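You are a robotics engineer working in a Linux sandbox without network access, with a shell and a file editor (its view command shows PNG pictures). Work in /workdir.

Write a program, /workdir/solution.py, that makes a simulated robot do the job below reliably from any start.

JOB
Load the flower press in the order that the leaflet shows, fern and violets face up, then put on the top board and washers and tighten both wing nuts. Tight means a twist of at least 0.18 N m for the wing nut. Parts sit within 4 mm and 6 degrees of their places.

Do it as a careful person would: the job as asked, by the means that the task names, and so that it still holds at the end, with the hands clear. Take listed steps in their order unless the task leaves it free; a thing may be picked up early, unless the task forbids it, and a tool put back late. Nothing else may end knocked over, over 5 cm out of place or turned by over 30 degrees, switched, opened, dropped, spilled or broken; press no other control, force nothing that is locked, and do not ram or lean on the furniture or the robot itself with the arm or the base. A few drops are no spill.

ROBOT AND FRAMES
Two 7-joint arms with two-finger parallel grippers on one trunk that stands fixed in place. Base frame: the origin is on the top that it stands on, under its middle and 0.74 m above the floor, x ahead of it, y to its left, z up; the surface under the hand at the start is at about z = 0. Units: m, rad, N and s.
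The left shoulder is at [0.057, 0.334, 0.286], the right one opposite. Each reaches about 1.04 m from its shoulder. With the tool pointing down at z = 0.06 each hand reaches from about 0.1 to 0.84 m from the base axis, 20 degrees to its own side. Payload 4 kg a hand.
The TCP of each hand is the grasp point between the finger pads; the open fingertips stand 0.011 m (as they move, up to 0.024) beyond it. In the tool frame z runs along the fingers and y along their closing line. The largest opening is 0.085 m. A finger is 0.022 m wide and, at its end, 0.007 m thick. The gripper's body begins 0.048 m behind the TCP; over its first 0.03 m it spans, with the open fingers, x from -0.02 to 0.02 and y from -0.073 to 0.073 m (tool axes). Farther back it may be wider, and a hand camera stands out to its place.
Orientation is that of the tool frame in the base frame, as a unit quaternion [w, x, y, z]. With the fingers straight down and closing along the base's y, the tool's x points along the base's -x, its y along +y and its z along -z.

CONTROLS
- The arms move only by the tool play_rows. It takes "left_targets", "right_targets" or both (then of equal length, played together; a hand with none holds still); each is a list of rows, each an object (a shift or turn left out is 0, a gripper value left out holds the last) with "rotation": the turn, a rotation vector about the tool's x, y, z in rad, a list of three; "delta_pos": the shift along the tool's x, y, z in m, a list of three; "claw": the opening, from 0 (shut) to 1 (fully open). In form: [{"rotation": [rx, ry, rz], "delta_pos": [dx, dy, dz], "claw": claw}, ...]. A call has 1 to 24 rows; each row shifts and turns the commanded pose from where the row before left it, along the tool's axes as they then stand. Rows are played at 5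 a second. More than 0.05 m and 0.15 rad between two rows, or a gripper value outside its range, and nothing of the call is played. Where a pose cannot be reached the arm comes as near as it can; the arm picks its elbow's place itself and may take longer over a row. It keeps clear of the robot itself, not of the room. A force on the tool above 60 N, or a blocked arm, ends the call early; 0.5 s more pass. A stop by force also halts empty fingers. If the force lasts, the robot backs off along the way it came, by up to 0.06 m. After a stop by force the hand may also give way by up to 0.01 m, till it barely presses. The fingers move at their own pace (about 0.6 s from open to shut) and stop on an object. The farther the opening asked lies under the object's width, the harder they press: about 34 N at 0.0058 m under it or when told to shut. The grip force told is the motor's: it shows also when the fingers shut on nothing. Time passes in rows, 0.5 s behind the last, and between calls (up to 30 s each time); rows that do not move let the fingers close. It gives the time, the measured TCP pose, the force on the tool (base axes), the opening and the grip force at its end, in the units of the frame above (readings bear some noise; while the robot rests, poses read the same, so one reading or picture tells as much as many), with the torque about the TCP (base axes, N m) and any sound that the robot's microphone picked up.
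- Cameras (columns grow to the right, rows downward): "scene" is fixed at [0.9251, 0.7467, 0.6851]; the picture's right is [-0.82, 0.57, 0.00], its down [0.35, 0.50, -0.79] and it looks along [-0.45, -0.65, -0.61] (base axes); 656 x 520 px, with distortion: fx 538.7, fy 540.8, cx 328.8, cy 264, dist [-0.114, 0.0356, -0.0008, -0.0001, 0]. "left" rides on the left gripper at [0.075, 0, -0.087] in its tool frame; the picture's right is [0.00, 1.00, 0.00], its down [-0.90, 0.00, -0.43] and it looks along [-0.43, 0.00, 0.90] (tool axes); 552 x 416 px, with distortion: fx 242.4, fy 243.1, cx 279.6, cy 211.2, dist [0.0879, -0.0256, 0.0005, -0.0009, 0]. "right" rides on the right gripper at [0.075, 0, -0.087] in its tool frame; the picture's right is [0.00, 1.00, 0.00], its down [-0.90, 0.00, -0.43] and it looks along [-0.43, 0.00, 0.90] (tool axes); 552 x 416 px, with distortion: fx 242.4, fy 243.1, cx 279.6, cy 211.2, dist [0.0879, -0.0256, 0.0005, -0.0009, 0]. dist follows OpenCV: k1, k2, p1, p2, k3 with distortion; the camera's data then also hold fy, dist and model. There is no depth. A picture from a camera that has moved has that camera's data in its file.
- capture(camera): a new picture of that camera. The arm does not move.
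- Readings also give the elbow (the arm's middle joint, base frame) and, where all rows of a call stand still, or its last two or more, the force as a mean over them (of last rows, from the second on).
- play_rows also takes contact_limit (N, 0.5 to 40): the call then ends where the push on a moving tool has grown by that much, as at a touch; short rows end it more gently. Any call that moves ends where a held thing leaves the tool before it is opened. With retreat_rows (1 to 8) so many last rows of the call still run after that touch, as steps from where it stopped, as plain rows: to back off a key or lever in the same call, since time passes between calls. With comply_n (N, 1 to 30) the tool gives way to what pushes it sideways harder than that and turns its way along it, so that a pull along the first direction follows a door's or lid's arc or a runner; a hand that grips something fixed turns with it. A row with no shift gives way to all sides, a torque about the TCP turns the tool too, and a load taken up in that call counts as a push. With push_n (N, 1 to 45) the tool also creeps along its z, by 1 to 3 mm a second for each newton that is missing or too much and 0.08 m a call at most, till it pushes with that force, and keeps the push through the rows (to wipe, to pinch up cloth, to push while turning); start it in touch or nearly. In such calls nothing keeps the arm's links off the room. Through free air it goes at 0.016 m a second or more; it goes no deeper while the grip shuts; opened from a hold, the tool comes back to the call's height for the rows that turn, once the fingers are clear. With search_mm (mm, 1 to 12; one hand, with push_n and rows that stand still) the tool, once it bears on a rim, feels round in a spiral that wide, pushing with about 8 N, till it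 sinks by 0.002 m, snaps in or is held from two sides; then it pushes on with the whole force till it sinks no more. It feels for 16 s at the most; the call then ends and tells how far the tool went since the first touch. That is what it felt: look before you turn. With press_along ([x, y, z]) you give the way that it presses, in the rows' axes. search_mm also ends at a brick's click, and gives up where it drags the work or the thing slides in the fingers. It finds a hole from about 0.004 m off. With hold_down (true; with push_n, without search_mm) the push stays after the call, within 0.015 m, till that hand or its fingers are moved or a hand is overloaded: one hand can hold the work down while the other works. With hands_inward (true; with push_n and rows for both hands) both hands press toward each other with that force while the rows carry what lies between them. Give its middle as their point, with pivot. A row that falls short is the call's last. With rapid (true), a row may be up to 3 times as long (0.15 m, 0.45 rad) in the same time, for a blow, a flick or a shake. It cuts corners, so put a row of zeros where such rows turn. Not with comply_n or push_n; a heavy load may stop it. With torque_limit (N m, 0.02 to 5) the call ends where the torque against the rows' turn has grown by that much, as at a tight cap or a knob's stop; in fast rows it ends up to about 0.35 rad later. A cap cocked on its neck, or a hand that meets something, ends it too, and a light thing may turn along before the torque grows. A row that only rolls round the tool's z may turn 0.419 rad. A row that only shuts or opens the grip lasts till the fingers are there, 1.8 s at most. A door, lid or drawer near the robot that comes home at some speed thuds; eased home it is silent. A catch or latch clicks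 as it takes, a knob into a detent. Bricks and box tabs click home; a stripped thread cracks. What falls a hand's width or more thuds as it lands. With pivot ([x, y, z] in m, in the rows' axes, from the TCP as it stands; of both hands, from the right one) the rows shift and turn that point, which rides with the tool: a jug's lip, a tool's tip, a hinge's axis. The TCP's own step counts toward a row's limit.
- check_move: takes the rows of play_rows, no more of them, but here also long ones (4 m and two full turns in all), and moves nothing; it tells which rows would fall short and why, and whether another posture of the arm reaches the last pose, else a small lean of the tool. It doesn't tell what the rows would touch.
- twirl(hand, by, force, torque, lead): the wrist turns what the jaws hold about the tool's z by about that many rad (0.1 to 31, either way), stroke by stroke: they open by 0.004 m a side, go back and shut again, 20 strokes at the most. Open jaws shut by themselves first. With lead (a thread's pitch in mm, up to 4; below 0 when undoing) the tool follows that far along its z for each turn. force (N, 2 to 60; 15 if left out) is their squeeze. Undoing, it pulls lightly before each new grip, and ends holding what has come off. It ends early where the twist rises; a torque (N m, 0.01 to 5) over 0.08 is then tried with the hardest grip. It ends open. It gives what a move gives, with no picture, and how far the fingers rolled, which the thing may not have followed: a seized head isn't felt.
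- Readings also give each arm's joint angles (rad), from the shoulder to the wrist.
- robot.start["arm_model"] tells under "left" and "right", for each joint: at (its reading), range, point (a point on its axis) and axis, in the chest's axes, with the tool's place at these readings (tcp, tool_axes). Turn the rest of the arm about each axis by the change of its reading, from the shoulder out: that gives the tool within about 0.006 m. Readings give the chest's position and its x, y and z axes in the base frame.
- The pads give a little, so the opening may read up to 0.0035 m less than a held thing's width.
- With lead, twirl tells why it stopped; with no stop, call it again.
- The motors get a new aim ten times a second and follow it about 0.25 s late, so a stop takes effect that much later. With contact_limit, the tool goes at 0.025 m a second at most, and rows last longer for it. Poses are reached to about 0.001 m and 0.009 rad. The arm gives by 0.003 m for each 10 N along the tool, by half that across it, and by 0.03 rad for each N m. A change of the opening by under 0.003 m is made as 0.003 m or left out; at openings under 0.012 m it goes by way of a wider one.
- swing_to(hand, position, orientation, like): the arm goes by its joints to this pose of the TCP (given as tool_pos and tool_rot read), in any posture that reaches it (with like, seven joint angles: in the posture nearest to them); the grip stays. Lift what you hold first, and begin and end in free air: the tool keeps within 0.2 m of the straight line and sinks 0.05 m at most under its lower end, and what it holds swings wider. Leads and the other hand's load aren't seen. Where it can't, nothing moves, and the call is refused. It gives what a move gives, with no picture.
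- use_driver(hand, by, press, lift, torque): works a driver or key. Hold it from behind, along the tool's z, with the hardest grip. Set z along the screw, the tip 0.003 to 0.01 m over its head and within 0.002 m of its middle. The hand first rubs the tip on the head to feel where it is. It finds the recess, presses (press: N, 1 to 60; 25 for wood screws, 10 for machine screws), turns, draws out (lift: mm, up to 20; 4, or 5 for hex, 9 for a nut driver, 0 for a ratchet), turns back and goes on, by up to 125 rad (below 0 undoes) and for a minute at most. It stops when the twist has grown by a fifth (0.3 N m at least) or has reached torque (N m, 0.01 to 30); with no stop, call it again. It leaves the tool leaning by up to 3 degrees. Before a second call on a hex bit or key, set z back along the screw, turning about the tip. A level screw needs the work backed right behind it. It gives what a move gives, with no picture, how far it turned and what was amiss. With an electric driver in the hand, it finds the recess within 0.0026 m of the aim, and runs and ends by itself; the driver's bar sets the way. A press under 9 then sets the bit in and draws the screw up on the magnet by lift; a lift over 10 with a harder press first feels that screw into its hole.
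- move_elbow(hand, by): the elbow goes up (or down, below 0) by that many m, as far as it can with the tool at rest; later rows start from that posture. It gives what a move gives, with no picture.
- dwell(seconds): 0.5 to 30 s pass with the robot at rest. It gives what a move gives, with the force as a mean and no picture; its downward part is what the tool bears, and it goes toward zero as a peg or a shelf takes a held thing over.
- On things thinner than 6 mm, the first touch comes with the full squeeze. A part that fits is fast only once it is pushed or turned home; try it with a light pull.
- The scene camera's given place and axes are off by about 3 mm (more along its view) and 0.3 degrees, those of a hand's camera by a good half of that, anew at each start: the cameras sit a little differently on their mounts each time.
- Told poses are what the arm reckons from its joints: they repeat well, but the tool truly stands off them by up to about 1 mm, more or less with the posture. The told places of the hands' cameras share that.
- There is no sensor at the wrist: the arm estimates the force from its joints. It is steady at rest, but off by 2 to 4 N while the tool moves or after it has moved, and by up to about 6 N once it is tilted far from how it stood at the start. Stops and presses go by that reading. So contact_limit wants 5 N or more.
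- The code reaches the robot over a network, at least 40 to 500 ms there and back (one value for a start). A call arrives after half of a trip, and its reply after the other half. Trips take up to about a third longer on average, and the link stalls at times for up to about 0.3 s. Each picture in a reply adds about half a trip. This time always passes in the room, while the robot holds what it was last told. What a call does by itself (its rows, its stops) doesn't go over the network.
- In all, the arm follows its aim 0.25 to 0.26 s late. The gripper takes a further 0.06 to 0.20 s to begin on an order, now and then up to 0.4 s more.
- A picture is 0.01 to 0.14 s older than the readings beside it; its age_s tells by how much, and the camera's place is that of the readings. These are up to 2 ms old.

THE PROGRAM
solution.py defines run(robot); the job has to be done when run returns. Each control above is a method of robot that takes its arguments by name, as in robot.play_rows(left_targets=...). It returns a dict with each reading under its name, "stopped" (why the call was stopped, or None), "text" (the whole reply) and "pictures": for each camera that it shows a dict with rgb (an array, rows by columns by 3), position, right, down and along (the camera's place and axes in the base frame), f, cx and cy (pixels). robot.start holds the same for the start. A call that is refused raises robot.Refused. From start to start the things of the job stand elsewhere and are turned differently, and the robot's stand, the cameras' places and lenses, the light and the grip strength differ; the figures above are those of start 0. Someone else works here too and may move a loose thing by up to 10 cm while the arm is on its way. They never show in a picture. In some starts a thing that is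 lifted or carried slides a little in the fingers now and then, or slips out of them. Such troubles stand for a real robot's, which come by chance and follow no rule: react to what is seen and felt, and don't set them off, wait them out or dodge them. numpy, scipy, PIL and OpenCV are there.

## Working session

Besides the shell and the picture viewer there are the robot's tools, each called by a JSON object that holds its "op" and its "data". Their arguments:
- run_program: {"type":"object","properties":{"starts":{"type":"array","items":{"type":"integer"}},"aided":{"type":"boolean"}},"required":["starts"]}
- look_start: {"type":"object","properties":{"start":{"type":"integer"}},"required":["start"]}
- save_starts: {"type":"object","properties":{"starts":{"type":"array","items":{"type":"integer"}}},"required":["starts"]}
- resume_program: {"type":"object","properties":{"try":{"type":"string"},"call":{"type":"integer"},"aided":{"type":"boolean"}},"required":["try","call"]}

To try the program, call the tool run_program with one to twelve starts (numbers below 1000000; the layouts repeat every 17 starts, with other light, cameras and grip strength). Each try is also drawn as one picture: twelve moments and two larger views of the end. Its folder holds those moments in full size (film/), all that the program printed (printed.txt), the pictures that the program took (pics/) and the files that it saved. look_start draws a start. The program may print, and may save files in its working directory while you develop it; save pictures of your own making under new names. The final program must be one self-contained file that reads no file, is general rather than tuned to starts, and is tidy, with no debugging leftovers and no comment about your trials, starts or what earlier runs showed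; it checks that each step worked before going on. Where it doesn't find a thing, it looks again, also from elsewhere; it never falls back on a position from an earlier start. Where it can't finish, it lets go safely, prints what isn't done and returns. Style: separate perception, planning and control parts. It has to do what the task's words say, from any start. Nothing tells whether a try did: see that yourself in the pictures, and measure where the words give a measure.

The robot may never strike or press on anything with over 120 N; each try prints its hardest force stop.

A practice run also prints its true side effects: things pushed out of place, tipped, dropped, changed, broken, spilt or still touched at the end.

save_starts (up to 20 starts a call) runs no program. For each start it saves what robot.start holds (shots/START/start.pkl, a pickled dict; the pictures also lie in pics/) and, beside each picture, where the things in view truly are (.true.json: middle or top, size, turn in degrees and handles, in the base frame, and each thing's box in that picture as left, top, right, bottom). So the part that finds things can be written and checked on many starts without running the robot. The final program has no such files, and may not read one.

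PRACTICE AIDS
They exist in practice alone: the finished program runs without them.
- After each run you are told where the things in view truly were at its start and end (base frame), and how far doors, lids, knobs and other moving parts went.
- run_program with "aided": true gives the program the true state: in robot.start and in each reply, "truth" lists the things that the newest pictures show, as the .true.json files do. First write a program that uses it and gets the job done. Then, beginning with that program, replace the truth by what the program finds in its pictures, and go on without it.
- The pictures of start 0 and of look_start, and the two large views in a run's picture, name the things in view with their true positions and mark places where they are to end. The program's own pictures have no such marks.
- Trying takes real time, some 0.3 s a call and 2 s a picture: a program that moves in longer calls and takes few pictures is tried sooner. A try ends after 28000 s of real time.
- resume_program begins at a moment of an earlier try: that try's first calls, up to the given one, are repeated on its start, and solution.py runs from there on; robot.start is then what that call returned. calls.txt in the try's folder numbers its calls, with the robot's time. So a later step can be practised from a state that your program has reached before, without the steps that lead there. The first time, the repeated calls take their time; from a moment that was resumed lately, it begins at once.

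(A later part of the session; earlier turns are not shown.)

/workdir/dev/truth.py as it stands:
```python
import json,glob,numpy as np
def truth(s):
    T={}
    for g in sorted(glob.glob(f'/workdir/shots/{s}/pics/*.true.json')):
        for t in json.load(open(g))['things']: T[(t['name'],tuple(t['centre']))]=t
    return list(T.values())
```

```bash
cd /workdir && cat src/30_control.py
```

```text
# ======================================================================================
# Control: the arms
# ======================================================================================

MAX_ROWS = 24
TOUCH_FORCE = 7.0
TIGHT_TWIST = 0.35                   # twice what the job asks for, as the reading is rough
LOOSE_TWIST = 0.10
FEELING_STEP = 0.12
MOST_STROKES = 24
MOST_OPTIONS = 30
PARK_BEARING, PARK_DISTANCE = 0.8, 0.38


def rows_along(poses):
    """Rows for play_rows that lead through these poses."""
    axes = tool_axes(poses)
    return [{"delta_pos": (axes[i].T @ (poses[i + 1, :3] - poses[i, :3])).tolist(),
             "rotation": Rotation.from_matrix(axes[i].T @ axes[i + 1]).as_rotvec().tolist()}
            for i in range(len(poses) - 1)]


class Arm:
    """One arm with its camera. Rows are relative to the commanded pose, so that pose is tracked here."""

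    def __init__(self, robot, name, readings, layout):
        self.robot, self.name, self.readings, self.layout = robot, name, readings, layout
        self.side = SIDES[name]
        self.kinematics = Kinematics(readings["arm_model"][name], readings["chest position"])
        self.offset = np.zeros(3)       # from the tool's readings to where its camera's told place puts it
        self.command = np.zeros(6)
        self.command = self.pose
        self.mount = np.zeros(6)        # how the camera sits off its told place
        self.held = None                # what the fingers hold, in tool axes
        self.parked = False
        self.attempt = 0                # how often the present step has failed
        self.other = None

    def reading(self, name):
        return self.readings[f"{self.name}_{name}"]

    @property
    def pose(self):
        w, x, y, z = self.reading("tool_rot")
        axes = Rotation.from_quat([x, y, z, w]).as_matrix()
        return tool_pose(self.reading("tool_pos") + self.offset, axes, self.command[3])

    @property
    def frame(self):
        return tool_frame(self.pose)

    @property
    def gap(self):
        return self.reading("finger_gap")

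    @property
    def twist(self):
        return self.reading("wrist_torque")[2]

    @property
    def joints(self):
        return np.array(self.reading("joint angles"))

    @property
    def roll(self):
        return np.pi - self.joints[6]

    def capsules(self):
        """The arm as it stands, for the other arm to keep clear of."""
        frame, root, spheres = self.frame, shoulder(self.side), hand_spheres(self.gap)[:-4]
        elbow, wrist = np.array(self.reading("elbow")), frame.to_world([0, 0, -HAND_LENGTH])
        links = [(root * [1, 1, 0], root, 0.048), (root, elbow, 0.047), (elbow, wrist, 0.047),
                 (wrist, frame.to_world([0, 0, -0.17]), 0.047)]
        return links + [(at, at, radius) for at, radius in zip(frame.to_world(spheres[:, :3]), spheres[:, 3])]

    def planner(self, gap=None, alone=False):
        """A planner for this arm; alone, it assumes that the other arm will be parked."""
        others, root = self.other.capsules(), shoulder(-self.side)
        if alone:
            others = [others[0], (root, root + [0.09, 0.0, 0.41], 0.05)]
        load = self.held if self.held and self.held.kind in LAYER_SIZE else None
        return Planner(self.side, self.kinematics, self.layout, others, gap or self.gap, load)

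    def look(self):
        view = View(self.robot.capture(camera=self.name)["pictures"][self.name])
        view.tool = TOOL_IN_CAMERA.carried_by(view.camera)
        correction = 0.5 * (view.tool.position - self.pose[:3])
        self.offset, self.command = self.offset + correction, shifted(self.command, correction)
        view.camera = view.camera.moved(self.mount[:3], self.mount[3:])
        return view.behind(*(view.tool.to_world(part) for part in finger_parts(self.gap)))

    def call(self, control, **arguments):
        try:
            reply = getattr(self.robot, control)(**arguments)
        except self.robot.Refused as refusal:
            raise Trouble(f"the {self.name} arm refused {control}: {refusal}") from refusal
        self.readings.update(reply)
        if self.held and "left the tool" in (reply["stopped"] or ""):
            kind, self.held, self.command = self.held.kind, None, self.pose
            raise Trouble(f"the {kind} slipped out of the {self.name} hand")
        return reply

    def play(self, rows, **options):
        return self.call("play_rows", **{f"{self.name}_targets": rows}, **options)

    def move(self, waypoints, gap=None, step=ROW_SHIFT, **options):
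        """Moves along straight legs. Returns why the move was stopped, or None."""
        self.parked = False
        poses = path_poses([self.command, *waypoints], step)
        if len(poses) == 1:
            poses = np.array([self.command, waypoints[-1]])
        rows = rows_along(poses)
        if gap is not None:
            rows[0]["claw"] = gap / MAX_GAP
        for first in range(0, len(rows), MAX_ROWS):
            stopped = self.play(rows[first:first + MAX_ROWS], **options)["stopped"]
            self.command = poses[min(first + MAX_ROWS, len(rows))].copy()
            error = self.pose - self.command
            if stopped or np.linalg.norm(error[:3]) > 0.012 or np.abs(error[3:]).max() > 0.06:
                self.command = self.pose
                return stopped or "it fell short"
        self.command += error * np.repeat([0.9 if np.linalg.norm(error[:3]) > 0.0015 else 0.5, 0.3], 3)
        return None

    def go(self, *poses, gap=None, **options):
        """Goes straight through these nearby poses."""
        stopped = self.move([near_to(self.command, pose) for pose in poses], gap, **options)
        if stopped:
            raise Trouble(f"the {self.name} arm was stopped: {stopped}")

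    def rise(self, height, gap=None):
        self.go(raised(self.command, height), gap=gap)

    def get_clear(self):
        """Lifts the hand off the table, aslant if the way straight up is barred."""
        for aside in [np.zeros(3), *ring(0.04, 0, 8)]:
            goal = shifted(self.command, aside + (TRAVEL_HEIGHT - self.command[2]) * UP)
            if self.command[2] < TRAVEL_HEIGHT - 0.015 and (not aside.any() or self.can_follow([goal])):
                self.move([goal])

    def settle(self, pose):
        """Goes to a nearby pose as exactly as the arm can."""
        for _ in range(5):
            self.go(pose)
            error = self.pose - near_to(self.command, pose)
            if np.linalg.norm(error[:2]) < 0.0005 and abs(error[3]) < 0.006:
                break

    def lower(self, pose, step=0.005):
        """Goes down to a nearby pose, but stops at a touch. Returns how far above that pose it is."""
        self.move([near_to(self.command, pose)], step=step, contact_limit=TOUCH_FORCE)
        return self.pose[2] - pose[2]

    def feel_round(self):
        """Presses down lightly and searches in a spiral till what the hand holds sinks in."""
        self.play([{}, {}], push_n=4, search_mm=5, press_along=(-UP @ self.frame.axes).tolist())
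        self.command = self.pose

    def can_follow(self, waypoints):
        """Asks the robot whether the arm would get along this way."""
        coarseness = max(1.0, path_rows([self.command, *waypoints]) / 18)
        poses = path_poses([self.command, *waypoints], ROW_SHIFT * coarseness, ROW_TURN * coarseness)
        return len(poses) == 1 or "every row is in reach" in self.robot.check_move(
            **{f"{self.name}_targets": rows_along(poses)})["text"]

    def approaches(self, free, work=(), gap=None, alone=False):
        return self.planner(max(self.gap, gap or 0.0), alone).approaches(self.command, self.joints, free, work)

    def travel(self, *free, work=(), gap=None):
        """Goes to the first of these poses by a free way, and such that it can go on to the others and to the work."""
        self.lift_elbow()
        for waypoints in self.approaches(free, work, gap):
            if self.can_follow(waypoints):
                stopped = self.move(waypoints, gap)
                if stopped:
                    raise Trouble(f"the {self.name} arm was stopped: {stopped}")
                return
        raise NoWay(f"the {self.name} arm finds no free way")

    def lift_elbow(self):
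        """Brings an elbow that has swung aside back up."""
        sag = reference_posture(self.side, self.pose[None])[0][0] - self.reading("elbow")
        if np.linalg.norm(sag) > 0.08 and sag[2] > 0.01 and self.pose[2] > 0.08:
            self.call("move_elbow", hand=self.name, by=float(sag[2]))
            self.command = self.pose

    def park(self, on_its_own=False):
        """Takes the hand up and aside, out of the other hand's way and of the scene camera's view."""
        if self.parked:
            return
        bearing = self.side * PARK_BEARING
        place = (shoulder(self.side) + PARK_DISTANCE * heading(bearing)) * [1, 1, 0] + HIGH_TRAVEL * UP
        for roll in (np.clip(self.roll, 2.0, 2 * np.pi - 2.0), np.pi, self.roll):
            with suppress(NoWay):
                self.travel(np.array([*place, bearing + self.side * roll, 0, 0]))
                self.parked = True
                return
        if on_its_own or self.other.parked:
            raise NoWay(f"the {self.name} arm cannot get out of the way")
        self.other.park(on_its_own=True)
        self.park()

    def set_gap(self, gap):
        self.play([{"claw": gap / MAX_GAP}])

    def shut(self, width):
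        """Closes the fingers on something of this width, in small steps so as not to knock it away."""
        gaps = np.arange(min(self.gap - 0.003, width + 0.005), width - 0.005, -0.0031)
        self.play([{"claw": gap / MAX_GAP} for gap in gaps] + [{"claw": 0.0}])
        self.play([{}, {}])

    def straddle(self, grasp):
        """Goes down to a grasp from just above it, with open fingers."""
        self.go(raised(grasp.pose, 0.022), gap=grasp.opening)
        self.settle(raised(grasp.pose, 0.022))
        if self.lower(raised(grasp.pose, 0.003 * grasp.feel)) > 0.003:
            self.rise(0.05)
            raise Trouble("the fingers met something")

    def close_on(self, grasp):
        """Takes hold. For a thin thing on level ground, the fingertips slide on that ground as they shut."""
        self.straddle(grasp)
        if grasp.feel:
            self.lower(raised(grasp.pose, -0.009), step=0.0015)
            self.rise(fingertip_depth(grasp.width) - fingertip_depth(grasp.opening) - 0.0008)
        self.shut(grasp.width)
        if abs(self.gap - grasp.width) > 0.004:
            self.set_gap(grasp.opening)
            self.rise(0.05)
            raise Trouble("the fingers did not shut on it squarely")

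    def take_over(self, pose, width):
        """Goes in along the fingers and shuts them on what the other hand holds."""
        self.settle(backed(pose, 0.035))
        blocked = self.move([near_to(self.command, pose)], step=0.005, contact_limit=TOUCH_FORCE)
        if not blocked:
            self.shut(width)
        if blocked or abs(self.gap - width) > 0.003:
            self.set_gap(width + 0.014)
            self.go(backed(self.command, 0.07))
            raise Trouble("the hand did not get hold of what the other one offered")

    def sweep(self, start, end):
        """Goes down round a thing with open fingers and pushes it along the ground."""
        self.go(raised(start, 0.022))
        if self.lower(start) < 0.003:
            self.move([near_to(self.command, end)], step=0.005, contact_limit=TOUCH_FORCE)
            self.go(shifted(self.command, 0.004 * unit(start[:3] - end[:3])))
        self.rise(0.06)

    def spin(self, angle, gap=None, step=0.4, **options):
        """Sets the fingers, then turns them clockwise about their axis. Returns why that was stopped, or None."""
        count = int(np.ceil(abs(angle) / step))
        rows = [{"claw": gap / MAX_GAP}] if gap is not None else []
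        stopped = self.play(rows + [{"rotation": [0.0, 0.0, angle / count]}] * count, **options)["stopped"]
        self.command[3] -= angle / 2 if stopped else angle
        if stopped:
            self.command = self.pose
        return stopped

    def feels_tight(self, room, idle):
        """Turns on against a nut in small steps. Returns whether it then bears well over the twist that is asked for."""
        twists = []
        for _ in range(int(room / FEELING_STEP)):
            self.spin(FEELING_STEP)
            twists.append(self.twist - idle)
            if len(twists) >= 3 and not LOOSE_TWIST < np.mean(twists[-3:]) < TIGHT_TWIST:
                return np.mean(twists[-3:]) > LOOSE_TWIST
        return False

    def turn_tight(self, first_stroke):
        """Turns the nut between the fingers by half turns, pushing its wings, till it is tight."""
        last_yaw, idle = self.command[3] - first_stroke, [self.twist]
        for _ in range(MOST_STROKES):
            if self.command[3] < last_yaw + 0.1:
                if self.spin(self.command[3] - last_yaw - np.pi, NUT_GAP):
                    raise Trouble("the hand cannot turn back round the wing nut")
                idle.append(self.twist)
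            resisted = self.spin(self.command[3] - last_yaw, 0.0, torque_limit=TIGHT_TWIST)
            if self.gap < HUB_RADIUS:
                raise NotThere("there is no wing nut between the fingers")
            if resisted or self.gap > 2 * HUB_RADIUS + 0.0015 or self.twist - np.median(idle) > 2 * LOOSE_TWIST:
                if self.feels_tight(self.command[3] - last_yaw + FEELING_TURN, np.median(idle)):
                    return
            else:
                idle.append(self.twist)
        raise Trouble("the wing nut does not get tight")

    def hold(self, thing, pinch):
        """Notes what the fingers have shut on; they have centred it."""
        held = thing.seen_from(self.frame)
        held.position = held.position - [0, held.to_world(pinch * UP)[1], 0]
        if thing.kind == "washer":
            held = held.moved(np.zeros(3), np.arctan2(*(held.axes.T @ [-1, 0, 0])[1::-1]) * UP)
        elif thing.kind == "wing nut" and by_its_foot(held):
            flat = np.cross(UP, held.axes.T @ [0, np.sign(held.axes[1, 2]), 0])
            held = held.moved(pinch * UP, flat).moved(-pinch * UP, np.zeros(3))
        self.held = held

    def note_miss(self):
        """The held part has come down on a stud's tip, which tells how far from the camera it really is."""
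        part = self.held.carried_by(self.frame)
        ray = middle_of(part) - self.frame.to_world(CAMERA_OFFSET)
        part.position = part.position + ray / ray[2] * np.clip(STUD_TOP - 0.0005 - part.position[2], -0.005, 0.005)
        self.held = part.seen_from(self.frame)

    def let_go(self, spare=0.014):
        self.held = None
        self.set_gap(min(MAX_GAP, self.gap + spare))
        self.play([{}])


@dataclass(eq=False)
class Option:
    """One way to do a step. It begins at the first of the free poses and goes on to those at the work."""
    arm: Arm
    free: list
    work: list = field(default_factory=list)
    cost: float = 0.0
    gap: float = None
    detail: object = None


def ranked(options, together=False):
    """Yields the options whose poses the arms can take, the best first.

    Each new attempt at a step favours other arms and yaws than the one before.
    """
    @cache
    def planner(arm, gap):
        return arm.planner(gap, alone=not together)

    def price(option):
        arm = option.arm
        poses = option.free + option.work
        variety = 8 * min(arm.attempt, 3) * np.cos(poses[-1][3] + arm.side + 2.4 * arm.attempt)
        return (option.cost + variety + planner(arm, option.gap).effort(arm.command, arm.roll, option.free or poses[:1])
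                + reach_strain(arm.side, poses[-1]) + 15 * (arm.parked and not arm.other.parked))

    for option in sorted(options, key=price):
        checks = planner(option.arm, option.gap)
        if all(checks.allows(np.array(poses), poses is option.work) for poses in (option.free, option.work) if poses):
            yield option


def feasible(options, together=False):
    """Yields those of these options that the arm has a way to. It does not try again near where it has failed."""
    failed = []
    for option in options:
        arm, ends = option.arm, np.array(option.free + option.work)[[0, -1]]
        if any(other is arm and all(map(alike, ends, poses)) for other, poses in failed):
            continue
        if (next(arm.approaches(option.free, option.work, option.gap, not (together or arm.other.parked)), None)
                if option.free else arm.planner(option.gap).can_work(arm.command, arm.joints, option.work)):
            yield option
        failed.append((arm, ends))
        if len(failed) > MOST_OPTIONS:
            return


def begin(options, together=False):
    """Takes an arm to the beginning of the first of these options that it can get to, and returns that one.

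    The other arm is parked first, unless the two are to work together.
    """
    for option in feasible(options, together):
        with suppress(NoWay):
            if not together:
                option.arm.other.park()
            option.arm.travel(*option.free, work=option.work, gap=option.gap)
            return option
    raise NoWay("no arm can get there")
```

```bash
cd /workdir && cat src/21_grasps.py; cat dev/trace.py; cat dev/exp6.py
```

```text
# ======================================================================================
# Planning: grasps and places to set things down
# ======================================================================================

POINTING_DOWN = np.diag([-1.0, 1.0, -1.0])
TIP_CLEARANCE = 0.001
PITCH_RANGE = np.radians([-42, 60])     # beyond it the hand's body or camera would meet the table
LEVEL_WINGS = np.radians(9)             # a steeper nut twists out of a grasp on its wing tips
TIP_BITE = 0.009                        # how far the fingertips reach past a nut's wing tips
FOOT_GRIP = 0.017                       # from a nut's foot to where a pad bears on both its wings
SWEEP_GAP = 0.06
STOP_GAP = 0.006
NUT_GAP = NUT_SPAN + 0.012              # at this opening the fingers go round a nut without touching it
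FEELING_TURN = 0.6                      # how far the hand turns on to feel whether a nut is tight
ALL_YAWS = np.radians(np.arange(0, 360, 15))
SELF_RIGHTING = np.radians(24)          # a nut that is let go within this of upright stands up


@dataclass
class Grasp:
    pose: np.ndarray
    width: float
    opening: float
    cost: float = 0.0
    feel: bool = False                  # whether the fingertips have to find the ground by touch
    pinch: float = 0.0                  # how far up the thing's own axis the pads have it between them


def fingertip_points(*gaps):
    """Points on the lower edges of both fingers at these openings, in tool axes."""
    return np.array([(x, side * (gap / 2 + out), fingertip_depth(gap) - back) for gap in gaps for side in (1, -1)
                     for x in (-PAD_HALF_WIDTH, 0, PAD_HALF_WIDTH)
                     for out, back in ((0, 0), (0.007, 0), (0, 0.012), (0.010, 0.012), (0.013, 0.025))])


def clear_of_ground(grasp, layout, but=None):
    """Lifts a grasp till the fingers, open or shut, are above the ground. Returns by how much."""
    points = tool_frame(grasp.pose).to_world(fingertip_points(*np.linspace(grasp.width, grasp.opening, 3)))
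    lift = max(0.0, TIP_CLEARANCE - (points[:, 2] - layout.ground_height(points, but)).min())
    grasp.pose = raised(grasp.pose, lift)
    return lift


def flat_grasps(thing, width, underside, offsets, yaws, layout):
    """Grasps across a flat thing, with the fingertips a little under it where there is room."""
    grasps = []
    for yaw, offset, pitch, spare in itertools.product(yaws, offsets, (0, 0.17, -0.17, 0.34, -0.34), (0.016, 0.008)):
        frame, corner = thing.moved(np.zeros(3), yaw * UP), PAD_HALF_WIDTH * abs(np.sin(pitch))
        tips = frame.to_world([-offset, 0, corner / 3 - underside - 0.0045])
        pose = tool_pose(tips, frame.axes @ POINTING_DOWN @ turn([0, pitch, 0]))
        grasp = Grasp(backed(pose, fingertip_depth(width)), width, width + spare)
        lift = clear_of_ground(grasp, layout, thing)
        grasp.feel = lift + corner / 3 > 0.002 + underside / 2
        grasp.cost = 4000 * lift + 500 * abs(offset - offsets[0]) + 90 * abs(pitch)
        grasp.cost += 60 * grasp.feel + 8 * ((spare < 0.01) != grasp.feel)
        if lift < 0.0055 + max(underside, WASHER_THICKNESS):
            grasps.append(grasp)
    return grasps


def layer_grasps(layer, layout):
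    """The top board is taken a little off its middle, so that the camera sees its end."""
    length, width, thickness = LAYER_SIZE[layer.kind]
    offsets = (length - LAYER_SIZE["vent card"][0]) / 2 + np.arange(0, 0.07, 0.012)
    return flat_grasps(layer, width, thickness, offsets, (0, np.pi), layout)


def washer_grasps(washer, layout):
    return flat_grasps(washer, 2 * WASHER_RADIUS, 0.0, [0.0], ALL_YAWS, layout)


def upright_pitch(held):
    """The tool's pitch at which a nut that is held by its wing tips stands upright."""
    return np.arctan2(held.axes[0, 2], -held.axes[2, 2])


def by_its_foot(held):
    return abs(held.axes[1, 2]) > 0.7


def tip_grasps(nut, layout):
    """Grasps on both wing tips, if these are level. For a lying nut the hand leans the way that stands it up."""
    if abs(nut.axes[2, 0]) > np.sin(LEVEL_WINGS):
        return []
    upright, depth, grasps = nut.tilt < 0.1, fingertip_depth(NUT_SPAN), []
    tips = nut.to_world([[side * NUT_SPAN / 2, 0, WING_TIP_HEIGHT] for side in (1, -1)])
    pitches = np.radians(np.arange(-20, 21, 10) if upright else np.arange(-40, 41, 10))
    offsets = [0.0] if upright else np.arange(-7.5, 8, 1.5) / 1000
    for side, pitch, offset in itertools.product((1, -1), pitches, offsets):
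        pose = np.array([*tips.mean(axis=0), nut.yaw + side * np.pi / 2, pitch, 0])
        pose = shifted(pose, -tool_axes(pose) @ [offset, 0, depth - TIP_BITE])
        grasp = Grasp(pose, NUT_SPAN, NUT_SPAN + 0.011, pinch=WING_TIP_HEIGHT)
        clear_of_ground(grasp, layout)
        frame = tool_frame(grasp.pose)
        on_pads = frame.to_local(tips)
        margin = min(depth - on_pads[:, 2].max(), PAD_HALF_WIDTH - np.abs(on_pads[:, 0]).max())
        needed = upright_pitch(nut.seen_from(frame))
        left_over = abs(needed - np.clip(needed, *PITCH_RANGE))
        if margin > 0.0012:
            grasp.cost = 150 * abs(needed) if upright else 70 + 20 * (left_over > SELF_RIGHTING)
            grasp.cost += 150 * max(0.0, 1 - margin / 0.005) ** 2 + 500 * abs(offset)
            grasps.append(grasp)
    return grasps


def foot_grasps(nut, layout):
    """Grasps on a nut that lies on its side, between its foot and the hollow of its wings."""
    if abs(nut.tilt - np.pi / 2) > 0.27:
        return []
    slope, depth, grasps = np.arcsin(nut.axes[2, 0]), fingertip_depth(FOOT_GRIP), []
    contacts = nut.to_world([(side * PAD_HALF_WIDTH, 0, FOOT_GRIP) for side in (1, -1)] + [(0, 0, 0)])
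    for side, skew, spare in itertools.product((1, -1), (0, -0.15, 0.15, -0.21, 0.21), (0.013, 0.009)):
        yaw = np.arctan2(*(side * nut.axes[1::-1, 2])) - np.pi / 2
        pitch = skew - slope * np.sign(heading(yaw) @ nut.axes[:, 0])
        pose = np.array([*nut.to_world(FOOT_GRIP / 2 * UP), yaw, pitch, 0])
        grasp = Grasp(backed(pose, depth - 0.005), FOOT_GRIP, FOOT_GRIP + spare, pinch=FOOT_GRIP / 2)
        clear_of_ground(grasp, layout)
        margin = depth - tool_frame(grasp.pose).to_local(contacts)[:, 2].max()
        if margin > 0.0008:
            grasp.cost = 60 * max(0.0, 1 - margin / 0.004) ** 2 + 8 * (spare < 0.01) + 50 * abs(skew)
            grasps.append(grasp)
    return grasps


def sweeps(nut, layout):
    """(cost, start, end) of ways to push a nut with one finger from an awkward place onto open, level ground."""
    middle, ways = middle_of(nut), []
    for bearing, distance in itertools.product(np.radians(np.arange(0, 360, 20)), (0.02, 0.03, 0.045, 0.08)):
        along = heading(bearing)
        goal = middle + distance * along
        track = layout.ground_height(np.linspace(middle, goal, 6))
        if np.ptp(layout.ground_height(goal + np.vstack([ring(0.028, 0), ring(0.016, 0)]))) or np.diff(track).max() > 0:
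            continue
        strain = min(reach_strain(side, np.array([*goal, 0, 0, 0])) for side in SIDES.values())
        for side, pitch in itertools.product((1, -1), (0, 0.3, -0.3, 0.6, -0.6)):
            start = np.array([*(middle + 0.005 * along), bearing + side * np.pi / 2, pitch, 0])
            tips = tool_axes(start) @ [-0.006 * np.sign(pitch), 0, fingertip_depth(SWEEP_GAP)]
            start, push = shifted(start, -tips - 0.01 * UP), (distance + 0.012) * along
            lift = max(clear_of_ground(Grasp(shifted(start, share * push), SWEEP_GAP, SWEEP_GAP), layout)
                       for share in np.linspace(0, 1, 6))
            if lift < 0.0135 + PAD_HALF_WIDTH * abs(np.sin(pitch)) / 2:
                start = raised(start, lift)
                ways.append((4000 * lift + 300 * distance + 3 * strain, start, shifted(start, push)))
    return ways


def brass_grasps(part, layout):
    return washer_grasps(part, layout) if part.kind == "washer" else tip_grasps(part, layout) + foot_grasps(part, layout)


def tip_hold(held):
    """How a nut that one hand holds by its foot is to sit in the other hand, whose camera faces the first."""
    across = np.array([np.sign(held.axes[2, 1]), 0, 0])
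    depth = fingertip_depth(NUT_SPAN) - TIP_BITE + WING_TIP_HEIGHT
    return Body(depth * UP, np.column_stack([np.cross(across, -UP), across, -UP]), held.kind)


def meeting_poses(giver_side):
    """(cost, pose) for the hand that takes a nut over in the air, each hand leaning to its own side."""
    return [(150 * z + 30 * abs(swing) + 40 * abs(pitch + 0.8), np.array([x, y, z, giver_side * np.pi / 2 + swing, pitch, 0]))
            for x, y, z in itertools.product((0.4, 0.5, 0.6), (-0.15, 0.0, 0.15), (0.11, 0.17, 0.26))
            for swing in (0, -0.5, 0.5) for pitch in (-0.8, -0.55, -1.05)]


def resting(pose, held, gap, layout):
    """This pose, lowered or lifted till the held thing or the fingers just clear the ground."""
    frame = tool_frame(pose)
    points = np.vstack([frame.to_world(fingertip_points(gap, gap + 0.012)), corners_of(held.carried_by(frame))])
    return raised(pose, 0.0003 - (points[:, 2] - layout.ground_height(points)).min())


def free_spots(layout, others, across=RAILS_MIDDLE, height=0.0):
    """(place, yaw) on a line along each rack, clear of the layers and of these points."""
    spots = [(rack.to_world([across, y, height]), rack.yaw) for rack in layout.racks for y in (-0.123, -0.041, 0.041, 0.123)]
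    taken = [layer.position for layer in layout.layers] + list(others)
    return [spot for spot in spots if all(np.linalg.norm(spot[0] - point) > 0.06 for point in taken)]


def flat_set_downs(held, layout, others):
    """(cost, pose) of ways to lay a layer across the rails, or a washer on one, where the fingers can take it again."""
    if held.kind == "washer":
        spots = [spot for side in (1, -1) for spot in free_spots(layout, others, RAILS_MIDDLE + side * RAIL_SPACING / 2)]
        yaws, top = (np.pi / 2, -np.pi / 2), RAIL_TOP
    else:
        spots, yaws, top = free_spots(layout, others), (0, np.pi), RAIL_TOP + LAYER_SIZE[held.kind][2]
    return [(0.0, pose_for(held, Body.level(*spot[:2], top, yaw + turned))) for spot, yaw in spots for turned in yaws]


def nut_set_downs(held, gap, layout, others):
    """(cost, pose) of ways to stand a held nut up, or else to lay it on its side."""
    needed = upright_pitch(held)
    reached = np.clip(needed, *PITCH_RANGE)
    pitches = [(60 * abs(needed - pitch), pitch) for pitch in reached - np.sign(needed) * np.radians([0, 5, 10, 15])
               if abs(needed - pitch) < SELF_RIGHTING]
    pitches += [(60, needed - np.sign(needed) * np.pi / 2)] if abs(needed) > 0.8 else []
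    if by_its_foot(held):
        pitches = [(0, 0.0)]
    options, spots = [], [spot for spot, _ in free_spots(layout, others)]
    for (cost, pitch), yaw, spot in itertools.product(pitches, np.radians(np.arange(0, 360, 20)), spots):
        pose = np.array([0, 0, 0, yaw, pitch, 0])
        pose = resting(shifted(pose, spot - tool_axes(pose) @ held.to_world(BRASS_MIDDLE["wing nut"])), held, gap, layout)
        fall = corners_of(held.carried_by(tool_frame(pose)))[:, 2].min() - spot[2]
        options.append((cost + 3000 * fall, pose))
    return options


def look_pairs(grasp_pose):
    """Pairs of poses for two views of what lies at a grasp, the second of them straight behind the grasp."""
    axes = tool_axes(grasp_pose)
    behind = backed(grasp_pose, 0.065)
    shifts = [axes @ [x, y, -0.005] for x, y in ((-0.07, 0), (-0.045, 0.06), (-0.045, -0.06), (0.01, 0.07), (0.01, -0.07))]
    return [[shifted(behind, [*shift[:2], max(shift[2], 0.0)]), behind] for shift in shifts]


def press_lookout(press, yaw):
    """A pose along the press from which the hand sees both its sides and at least one end."""
    return np.array([*press.position[:2], TRAVEL_HEIGHT, yaw, 0, 0])


def cross_lookouts(press):
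    """Poses across the press, from which the hand sees both its ends past a held layer."""
    return [np.array([*(press.position + back * heading(yaw))[:2], 0.15, yaw, 0, 0])
            for back in (CAMERA_OFFSET[0], 0.045) for yaw in (press.yaw + np.pi / 2, press.yaw - np.pi / 2)]


def stop_poses(layout, stud):
    """Poses for fingers that keep the press from turning along with the nut on this stud.

    They stand beside the far end of the top board, on the side that it would swing to.
    """
    away = unit((layout.press.position - stud) * [1, 1, 0])
    aside, poses = np.cross(away, UP), []
    for yaw, pitch in itertools.product(layout.press.yaw + ALL_YAWS, (0, 0.25, -0.25, 0.5, -0.5)):
        pose = np.array([0, 0, 0, yaw, pitch, 0])
        points = fingertip_points(STOP_GAP) @ tool_axes(pose).T
        points = points[np.argsort(points @ aside)]
        bearing = points[points[:, 2] < points[:, 2].min() + 0.014][0]
        place = layout.press.position * [1, 1, 0] + 0.082 * away + (LAYER_SIZE["top board"][1] / 2 + 0.0025) * aside
        if (bearing - points[0]) @ aside < 0.004:
            poses.append(shifted(pose, place + (layout.stack_top - 0.014) * UP - [*bearing[:2], points[:, 2].min()]))
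    return poses


def nut_strokes(nut, seat, side):
    """(cost, first pose, poses of a stroke) for turning a nut on its stud, with the pads on both sides of its hub."""
    hub = [*nut.position[:2], seat + 0.0045 + fingertip_depth(2 * HUB_RADIUS)]
    strokes = []
    for last in ALL_YAWS:
        stroke = [np.array([*hub, last + angle, 0, 0]) for angle in np.linspace(np.pi, -FEELING_TURN, 8)]
        off_centre = abs(reference_posture(side, stroke[3][None])[4][0] % (2 * np.pi) - np.pi)
        if off_centre < 1.0:
            strokes.append((40 * off_centre, np.array([*hub, last + (nut.yaw - last) % np.pi, 0, 0]), stroke))
    return strokes


def turning_sweep(side, stud):
    """Capsules round an arm that looks at the nut on this stud and turns it."""
    poses = np.array([[*(stud + height * UP), 0, 0, 0] for height in (0.012, 0.085)])
    capsules = [(stud + 0.05 * UP, stud + 0.09 * UP, 0.065), (stud + 0.11 * UP, stud + 0.17 * UP, 0.101)]
    for elbow, wrist in zip(*reference_posture(side, poses)[:2]):
        capsules += [(stud, wrist, 0.047), (wrist, elbow, 0.047), (elbow, shoulder(side), 0.047)]
    return capsules


# ---- dev tracing ----
import pickle, time, traceback, functools
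np.set_printoptions(precision=1, suppress=True, linewidth=220)
W0=time.time(); LOG=[]; OUT=open('trace.txt','w'); G={}
def T(*a):
    print(f"{G['rd'].get('time_s',0):6.1f} w{time.time()-W0:5.0f}",*a,file=OUT,flush=True)
def fmt(x):
    if isinstance(x,Body): return f"<{x.kind} {x.position*1000} y{np.degrees(x.yaw):.1f} t{np.degrees(x.tilt):.1f} r{np.degrees(np.arcsin(np.clip(x.axes[2,0],-1,1))):.0f} s{x.score:.2f}>"
    if isinstance(x,Arm): return x.name
    if isinstance(x,View): return f"V{getattr(x,'idx','')}"
    if isinstance(x,Option): return f"Opt({x.arm.name} {fmt(x.free[0])} c{x.cost:.0f})"
    if isinstance(x,Grasp): return f"Grasp({fmt(x.pose)} feel={x.feel} c{x.cost:.0f})"
    if isinstance(x,np.ndarray) and x.shape==(6,): return f"{x[:3]*1000}{np.degrees(x[3:])}"
    if isinstance(x,(float,np.floating)): return f"{x:.4f}"
    if isinstance(x,(tuple,list)): return '('+','.join(fmt(i) for i in x)+')'
    if callable(x) or hasattr(x,'__next__'): return '..'
    return str(x)
def traced(owner,name,extra=None,args=True):
    f=globals()[name] if owner is None else getattr(owner,name)
    @functools.wraps(f)
    def g(*a,**k):
        A=' '.join(fmt(x) for x in a if not isinstance(x,(Hands,Scout,Job))) if args else ''
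        try: r=f(*a,**k)
        except Trouble as e:
            T('!!',name,A,type(e).__name__,e); raise
        T(name,A,'->',fmt(r),extra(*a) if extra else ''); return r
    if owner is None: globals()[name]=g
    else: setattr(owner,name,g)
class Spy:
    def __init__(s,r): s.r=r; s.start=r.start; s.Refused=getattr(r,'Refused',Exception)
    def __getattr__(s,n):
        def f(**k):
            r=getattr(s.r,n)(**k)
            if n=='capture':
                LOG.append((k['camera'],r,{a:b for a,b in G['rd'].items() if a not in('pictures','truth','text','arm_model')}))
            elif n=='check_move':
                if 'every row' not in r['text']: T('   check:',r['text'][:200].replace('\n',' '))
            elif n=='dwell': pass
            elif n!='play_rows' or 'search_mm' in k: T('   ',n,r.get('stopped'),r['text'][:r['text'].find('time_s')][:500].replace('\n',' '))
            elif r.get('stopped') and 'as much as was asked' not in r['stopped']: T('    stop',r['stopped'][:150])
            G['calls']=G.get('calls',0)+1
            if 'microphone' in r['text'] or 'sound' in r['text'] or 'heard' in r['text']: T('    SOUND',[l for l in r['text'].split('\n') if 'sound' in l or 'heard' in l])
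            return r
        return f
_look=Arm.look
def look(self):
    v=_look(self); v.idx=len(LOG)-1
    LOG[-1]+=(dict(mount=self.mount.copy(),gap=self.gap,tool=(v.tool.position,v.tool.axes),held=self.held and (self.held.position,self.held.axes,self.held.kind),press=(self.layout.press.position,self.layout.press.axes) if self.layout.press else None,stack=list(self.layout.stack)),)
    return v
Arm.look=look
def TRACE():
    traced(None,'begin',lambda *a:'',False)
    traced(Arm,'settle',lambda s,p:'err '+fmt(s.pose-near_to(s.command,p)))
    traced(Arm,'lower',lambda s,p,*a:'err '+fmt(s.pose-near_to(s.command,p))+' F'+str(s.reading('wrist_force')))
    traced(Arm,'shut',lambda s,w,**k:f"gap {s.gap} F {s.reading('finger_force')} {fmt(s.pose)}"); traced(Arm,'sweep'); traced(Arm,'turn_tight',lambda s,*a:fmt(s.pose));  traced(Arm,'take_over'); traced(Arm,'hold',lambda s,*a:fmt(s.held)); traced(Arm,'feel_round',lambda s:fmt(s.pose)+' F'+str(s.reading('wrist_force')))
    traced(Arm,'close_on',lambda s,g:f"gap {s.gap} F {s.reading('finger_force')} J {np.array(s.reading('joint angles'))}")
    traced(Scout,'survey',lambda s:fmt([s.layout.leaflet,s.layout.press,*s.layout.racks])+str(len(s.layout.layers)))
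    traced(Scout,'calibrate',lambda s,a:str(a.mount*1000))
    traced(Scout,'measure_press',lambda s,v:fmt(s.layout.press))
    traced(Scout,'search_press'); traced(Scout,'examine_layer'); traced(None,'find_fallen'); traced(None,'stud_in_bore'); traced(Arm,'note_miss',lambda s:fmt(s.held)); traced(Arm,'feels_tight'); traced(Arm,'spin',lambda s,*a:f"{fmt(s.pose)} gap {s.gap} Tz {s.reading('wrist_torque')[2]} F {s.reading('wrist_force')} j7 {s.reading('joint angles')[6]}"); traced(Scout,'brass_spots'); traced(Scout,'note_stacked'); traced(Scout,'pinpoint_stud',lambda s,*a:fmt(s.layout.press)); 
    for n in ('measure_nut_on_stud','steady_press','has_gone_on','measure_brass','seen_on_stud','put_aside','set_down','hand_over'): traced(Hands,n)
    traced(Hands,'watch_held',lambda s,a:fmt(a.held)+f" p{np.degrees(upright_pitch(a.held)):.1f}")
    traced(Hands,'lift',lambda s,a,*_:fmt(a.held),False)
    for n in ('load_layer','put_on_stud','tighten'): traced(Job,n,lambda *a:'======')
def plain(x):
    if isinstance(x,Body): return ('B',x.position.tolist(),x.axes.tolist(),x.kind,float(x.score))
    if isinstance(x,np.ndarray): return ('A',x.tolist())
    if isinstance(x,list): return [plain(i) for i in x]
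    return x
def unplain(x):
    if isinstance(x,tuple): return Body(np.array(x[1]),np.array(x[2]),x[3],x[4]) if x[0]=='B' else np.array(x[1])
    if isinstance(x,list): return [unplain(i) for i in x]
    return x
def state(job):
    return dict(layout={k:plain(v) for k,v in vars(job.layout).items()},brass=plain(job.scout.brass),
                arms=[{k:plain(getattr(a,k)) for k in ('offset','command','mount','held','parked')} for a in job.arms])
def restore(job,s):
    for k,v in s['layout'].items(): setattr(job.layout,k,unplain(v))
    job.scout.brass=unplain(s['brass'])
    for a,d in zip(job.arms,s['arms']):
        for k,v in d.items(): setattr(a,k,unplain(v))
STATES={}
_persist=Job.persist
def persist(self,step,*a):
    STATES[G.get('calls',0)]=state(self); T('@call',G.get('calls',0),step.__name__,*a); return _persist(self,step,*a)
Job.persist=persist
_init=Job.__init__
def init(self,robot):
    _init(self,robot); G['rd']=self.arms[0].readings; G['job']=self
Job.__init__=init
_run=run
def run(robot):
    G['rd']={}; TRACE(); t0=time.process_time()
    try: (G.get('main') or _run)(Spy(robot))
    except Exception: traceback.print_exc(file=OUT); print(traceback.format_exc()[-200:])
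    finally:
        print('robot time',G['rd'].get('time_s'),'cpu',round(time.process_time()-t0),'pics',len(LOG)); OUT.flush()
        pickle.dump(LOG,open('log.pkl','wb')); pickle.dump(STATES,open('states.pkl','wb'))

# ---- dev: skip strokes / inject drops ----
def which():
    p=np.array(G['job'].scout.robot.start['left_tool_pos']); return min(IDS,key=lambda s:np.linalg.norm(p-IDS[s]))
def inject(h,arm):
    kind=arm.held.kind
    if kind not in PLAN.get(which(),()) or G.get(kind): return
    G[kind]=1; L=h.layout; n=unit(L.leaflet.axes[:,2]*[1,1,0]); spot=L.leaflet.position+(0.34 if kind in LAYER_SIZE else 0.31)*n
    poses=[pose_for(arm.held,Body.level(*spot[:2],0.03,L.leaflet.yaw+t)) for t in (0.2,0.2+np.pi)]
    o=begin(ranked([Option(arm,[raised(p,0.08)],[p]) for p in poses])); arm.go(o.work[0]); arm.let_go(); arm.rise(0.08); T('INJECTED',kind,spot)
    raise Trouble('injected drop')
_pl,_pb,_tt,_mn=Hands.place_layer,Hands.place_brass,Arm.turn_tight,Hands.measure_nut_on_stud
def place_layer(h,arm): inject(h,arm); _pl(h,arm)
def place_brass(h,arm,end): inject(h,arm); _pb(h,arm,end)
def turn_tight(s,first):
    if 'full' in PLAN.get(which(),()): return _tt(s,first)
    G['fake']=1
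def measure_nut_on_stud(h,w,end):
    n=_mn(h,w,end)
    if G.pop('fake',0): n.position[2]-=0.008
    return n
Hands.place_layer,Hands.place_brass,Arm.turn_tight,Hands.measure_nut_on_stud=place_layer,place_brass,turn_tight,measure_nut_on_stud
```

```bash
cd /workdir && cat dev/plan.py; cat dev/env.py; cat src/00_common.py | sed -n 1,187p
```

```text
PLAN={14:['full'],12:['full'],0:['cover blotter','washer'],5:['washer','vent card','wing nut'],16:['fern blotter']}
import glob,sys,pickle,time
sys.path.insert(0,'/workdir/dev')
exec(''.join(open(f).read() for f in sorted(glob.glob('/workdir/src/*.py'))))
from sheet import tile
from truth import truth
np.set_printoptions(precision=2,suppress=True,linewidth=200)
def hand_view(pic,gap=0.085):
    v=View(pic); v.gap=gap
    m=Body(CAMERA_OFFSET,np.column_stack([[0,1,0],unit(np.array([-0.9017,0,-0.4324])),unit(np.array([-0.4324,0,0.9017]))]))
    ax=v.camera.axes@m.axes.T; v.tool=Body(v.camera.position-ax@CAMERA_OFFSET,ax); return v
def draw_box(im,view,b,col=(0,255,0),k=1):
    pts,_=box_outline(b.kind,b.to_local(view.eye))
    for p in view.project(b.to_world(pts)): cv2.circle(im,tuple(((p+0.5)*k-0.5).round().astype(int).tolist()),1,col,-1)
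_L={}
def load(run):
    if run not in _L: _L[run]=pickle.load(open(f'/workdir/runs/{run}/log.pkl','rb'))
    return _L[run]
def lv(run,i):
    e=load(run)[i]; cam=e[0]; v=View(e[1]['pictures'][cam])
    if cam=='scene': v.info={}; v.truth=e[1].get('truth'); return v
    d=e[3]; v.tool=Body(*d['tool']); v.camera=v.camera.moved(d['mount'][:3],d['mount'][3:])
    v=v.behind(*(v.tool.to_world(p) for p in finger_parts(d['gap']))); v.info=d; v.rd=e[2]; v.truth=e[1].get('truth'); v.cam=cam
    v.held=Body(*d['held']) if d['held'] else None
    v.press=Body(*d['press'],'press base') if d['press'] else None
    return v
def up(v,k=2): return cv2.resize(np.clip(v.rgb,0,255).astype(np.uint8),None,fx=k,fy=k,interpolation=cv2.INTER_CUBIC)
def save(im,name='dev/a.png'): cv2.imwrite('/workdir/'+name,im[...,::-1])
def F(x): return f"<{x.kind} {np.round(x.position*1000,1)} y{np.degrees(x.yaw):.1f} t{np.degrees(x.tilt):.1f} s{x.score:.2f}>" if x is not None else 'None'
def tr(v,name): return [t for t in (v.truth or []) if t['name']==name]
def show_edges(v,body,reach=0.006,k=2):
    im=up(v,k); im[cv2.resize(v.hidden,im.shape[1::-1],interpolation=cv2.INTER_NEAREST)>0,2]=200
    e=find_edges(v,body,reach); draw_box(im,v,body,k=k)
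    if e:
        for p,w in zip(e.pixels,e.weights): cv2.circle(im,tuple(((p+0.5)*k-0.5).round().astype(int).tolist()),2,(255,int(255*(1-w)),0),-1)
    return im
def crop(v,parts,centre=None,half=0.03,n=300):
    c=v.project(centre if centre is not None else middle_of(parts[0])); s=v.pixel_size(centre if centre is not None else middle_of(parts[0])); z=n/(2*half/s)
    pix=c+ (np.stack(np.meshgrid(*[np.arange(n)]*2),-1)-n/2)/z
    im=cv2.remap(np.clip(v.rgb,0,255).astype(np.uint8),pix[...,0].astype(np.float32),pix[...,1].astype(np.float32),cv2.INTER_CUBIC)
    im=np.clip(255*(im/255.)**0.7,0,255).astype(np.uint8)
    for part,col in zip(parts,[(0,255,0),(0,255,255),(255,0,255)]):
        for piece in BRASS_SHAPES[part.kind]:
            q=((v.project(part.to_world(piece))-c)*z+n/2).astype(np.float32)
            cv2.polylines(im,[np.int32(cv2.convexHull(q)*16)],True,col,1,cv2.LINE_AA,4)
    return im
def layout_of(s,stack=True):
    T=truth(s); L=Layout()
    t=[t for t in T if 'base' in t['name']][0]; L.press=Body.level(*t['centre'][:2],0.02,np.radians(t['yaw']),'press base')
    st=pickle.load(open(f'/workdir/shots/{s}/start.pkl','rb')); v=View(st['pictures']['scene']); L.leaflet=find_leaflet(v)
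    for t in T:
        if 'rack' in t['name']:
            r=Body.level(*t['centre'][:2],RACK_SIZE[2],np.radians(t['yaw']),'rack')
            if sum(r.to_local(q['centre'])[0] for q in T if q['name'] in LAYER_SIZE and np.linalg.norm(r.position-q['centre'])<0.17)<0: r.axes=r.axes@turn_z(np.pi)
            L.racks.append(r)
    if stack: L.stack=['vent card','fern blotter','cover blotter','vent card','violet blotter','cover blotter','vent card','top board']
    return L
"""Load a flower press as its leaflet shows and tighten both wing nuts.

The file has four parts: perception (pictures to poses), planning (reach, clearance, routes and
grasps), control (arm motions) and the job, which strings them together and checks every step.

Lengths are in metres and angles in radians. A tool pose is the vector (x, y, z, yaw, pitch, roll):
with all angles zero the fingers point straight down and the hand's camera is on the robot's side of
them; a positive pitch lifts that camera.
"""
import copy
import heapq
import itertools
from contextlib import suppress
from dataclasses import dataclass, field
from functools import cache, cached_property

import cv2
import numpy as np
from scipy import ndimage
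from scipy.optimize import least_squares, linear_sum_assignment, minimize
from scipy.spatial.transform import Rotation

# ======================================================================================
# Dimensions and small helpers
# ======================================================================================

BASE_SIZE = (0.196, 0.076, 0.020)
STUD_OFFSET = 0.072                 # from the middle of the press to each stud
STUD_RADIUS, STUD_TOP = 0.003, 0.064
RACK_SIZE = (0.260, 0.316, 0.006)   # the plate; its rails run along the second axis
RAIL_TOP, RAIL_WIDTH, RAIL_SPACING = 0.014, 0.010, 0.090
RAILS_MIDDLE = 0.026                # from the middle of the plate
PEG_COLLAR = 0.0142                 # the height at which a washer lies on its peg
LEAFLET_WIDTH, LEAFLET_LENGTH, LEAFLET_LEAN = 0.42, 0.305, np.radians(30)
LAYER_SIZE = {"vent card": (0.172, 0.050, 0.003),
              "fern blotter": (0.172, 0.050, 0.002),
              "violet blotter": (0.172, 0.050, 0.002),
              "cover blotter": (0.172, 0.050, 0.002),
              "top board": (0.196, 0.054, 0.012)}
LAYER_COUNT = {"vent card": 3, "cover blotter": 2, "fern blotter": 1, "violet blotter": 1, "top board": 1}
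SETTLING = 0.0001                   # a stacked layer adds this much less than its thickness
FULL_STACK = sum((LAYER_SIZE[kind][2] - SETTLING) * count for kind, count in LAYER_COUNT.items())
WASHER_RADIUS, WASHER_BORE, WASHER_THICKNESS = 0.009, 0.0033, 0.0016
HUB_RADIUS, HUB_HEIGHT, NUT_BORE = 0.007, 0.010, 0.003
NUT_SPAN, NUT_HEIGHT, WING_THICKNESS = 0.036, 0.019, 0.003
WING_OUTLINE = np.array([(5.7, 1.8), (12.2, 4.3), (18.0, 12.0), (17.8, 17.0), (14.3, 19.0),
                         (9.3, 16.2), (5.7, 9.7)]) / 1000     # (out from the axis, up from the foot)
WING_TIP_HEIGHT = 0.0145            # middle of the flat on a wing's tip
FREE_RUN = 0.007                    # a nut slides this far onto its stud before the thread takes

SIDES = {"left": 1, "right": -1}
MAX_GAP = 0.085
PAD_HALF_WIDTH = 0.011
CAMERA_OFFSET = np.array([0.0751, 0.0, -0.0875])
CAMERA_AXIS = np.array([-0.4302, 0.0, 0.9027])
UP = np.array([0.0, 0.0, 1.0])


class Trouble(Exception):
    """A step did not work out; the caller may look again and retry it."""


class NoWay(Trouble):
    """An arm cannot get to a pose; it has not moved."""


class NotThere(Trouble):
    """A closer look does not show the thing that was expected."""


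class BadGrip(Trouble):
    """A held thing does not sit in the fingers as it should."""


def wrap(angle, period=2 * np.pi):
    return (angle + period / 2) % period - period / 2


def unit(vector):
    return vector / np.maximum(np.linalg.norm(vector, axis=-1, keepdims=True), 1e-12)


def heading(angle):
    return np.array([np.cos(angle), np.sin(angle), 0.0])


def turn(rotation_vector):
    return cv2.Rodrigues(np.asarray(rotation_vector, float))[0]


def turn_z(angle):
    c, s = np.cos(angle), np.sin(angle)
    return np.array([[c, -s, 0.0], [s, c, 0.0], [0.0, 0.0, 1.0]])


def tool_axes(pose):
    """The tool's x, y and z as columns, for one pose or for an array of poses."""
    return Rotation.from_euler("ZYX", np.asarray(pose, float)[..., 3:] + [0, np.pi, 0]).as_matrix()


def tool_pose(position, axes, near_yaw=0.0):
    """The inverse of tool_axes, with the yaw on the branch nearest to near_yaw."""
    yaw, pitch, roll = Rotation.from_matrix(axes @ np.diag([-1.0, 1.0, -1.0])).as_euler("ZYX")
    return np.array([*position, near_yaw + wrap(yaw - near_yaw), pitch, -roll])


def shifted(pose, shift):
    return np.concatenate([pose[:3] + shift, pose[3:]])


def near_to(start, pose):
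    """The same pose with its yaw on the turn that start is on."""
    return np.array([*pose[:3], start[3] + wrap(pose[3] - start[3]), *pose[4:]])


def alike(a, b, distance=0.015, angle=0.1):
    return np.linalg.norm(a[:3] - b[:3]) < distance and np.abs(near_to(a, b) - a)[3:].max() < angle


def raised(pose, height):
    return shifted(pose, height * UP)


def backed(pose, distance):
    """This pose, drawn back along the fingers."""
    return shifted(pose, -distance * tool_axes(pose)[:, 2])


def fingertip_depth(gap):
    """How far the fingertips stand beyond the TCP at this opening."""
    return np.interp(gap, [0.0, 0.017, 0.036, 0.050, 0.064, 0.075, 0.085],
                     [0.0240, 0.0242, 0.0229, 0.0210, 0.0178, 0.0145, 0.0108])


@dataclass(eq=False)
class Body:
    """The pose of a thing: a point of it and its axes (as columns)."""
    position: np.ndarray
    axes: np.ndarray
    kind: str = ""
    score: float = 0.0

    @classmethod
    def level(cls, x, y, z, yaw, kind="", score=0.0):
        return cls(np.array([x, y, z], float), turn_z(yaw), kind, score)

    @property
    def yaw(self):
        return np.arctan2(self.axes[1, 0], self.axes[0, 0])

    @property
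    def tilt(self):
        return np.arccos(np.clip(self.axes[2, 2], -1, 1))

    def to_world(self, points):
        return self.position + np.asarray(points, float) @ self.axes.T

    def to_local(self, points):
        return (np.asarray(points, float) - self.position) @ self.axes

    def moved(self, shift, rotation_vector):
        """This pose after a shift and a turn, both given in its own axes."""
        return Body(self.to_world(shift), self.axes @ turn(rotation_vector), self.kind, self.score)

    def seen_from(self, frame):
        return Body(frame.to_local(self.position), frame.axes.T @ self.axes, self.kind, self.score)

    def carried_by(self, frame):
        return Body(frame.to_world(self.position), frame.axes @ self.axes, self.kind, self.score)


TOOL_IN_CAMERA = Body(np.zeros(3), np.eye(3)).seen_from(
    Body(CAMERA_OFFSET, np.column_stack([[0, 1, 0], np.cross(CAMERA_AXIS, [0, 1, 0]), CAMERA_AXIS])))


def apart(a, b):
    return np.linalg.norm((a.position - b.position)[:2])


def tool_frame(pose):
    return Body(np.array(pose[:3]), tool_axes(pose))


def pose_for(held, target):
    """The tool pose that brings a held thing, given in tool axes, to target."""
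    axes = target.axes @ held.axes.T
    return tool_pose(target.position - axes @ held.position, axes)
```

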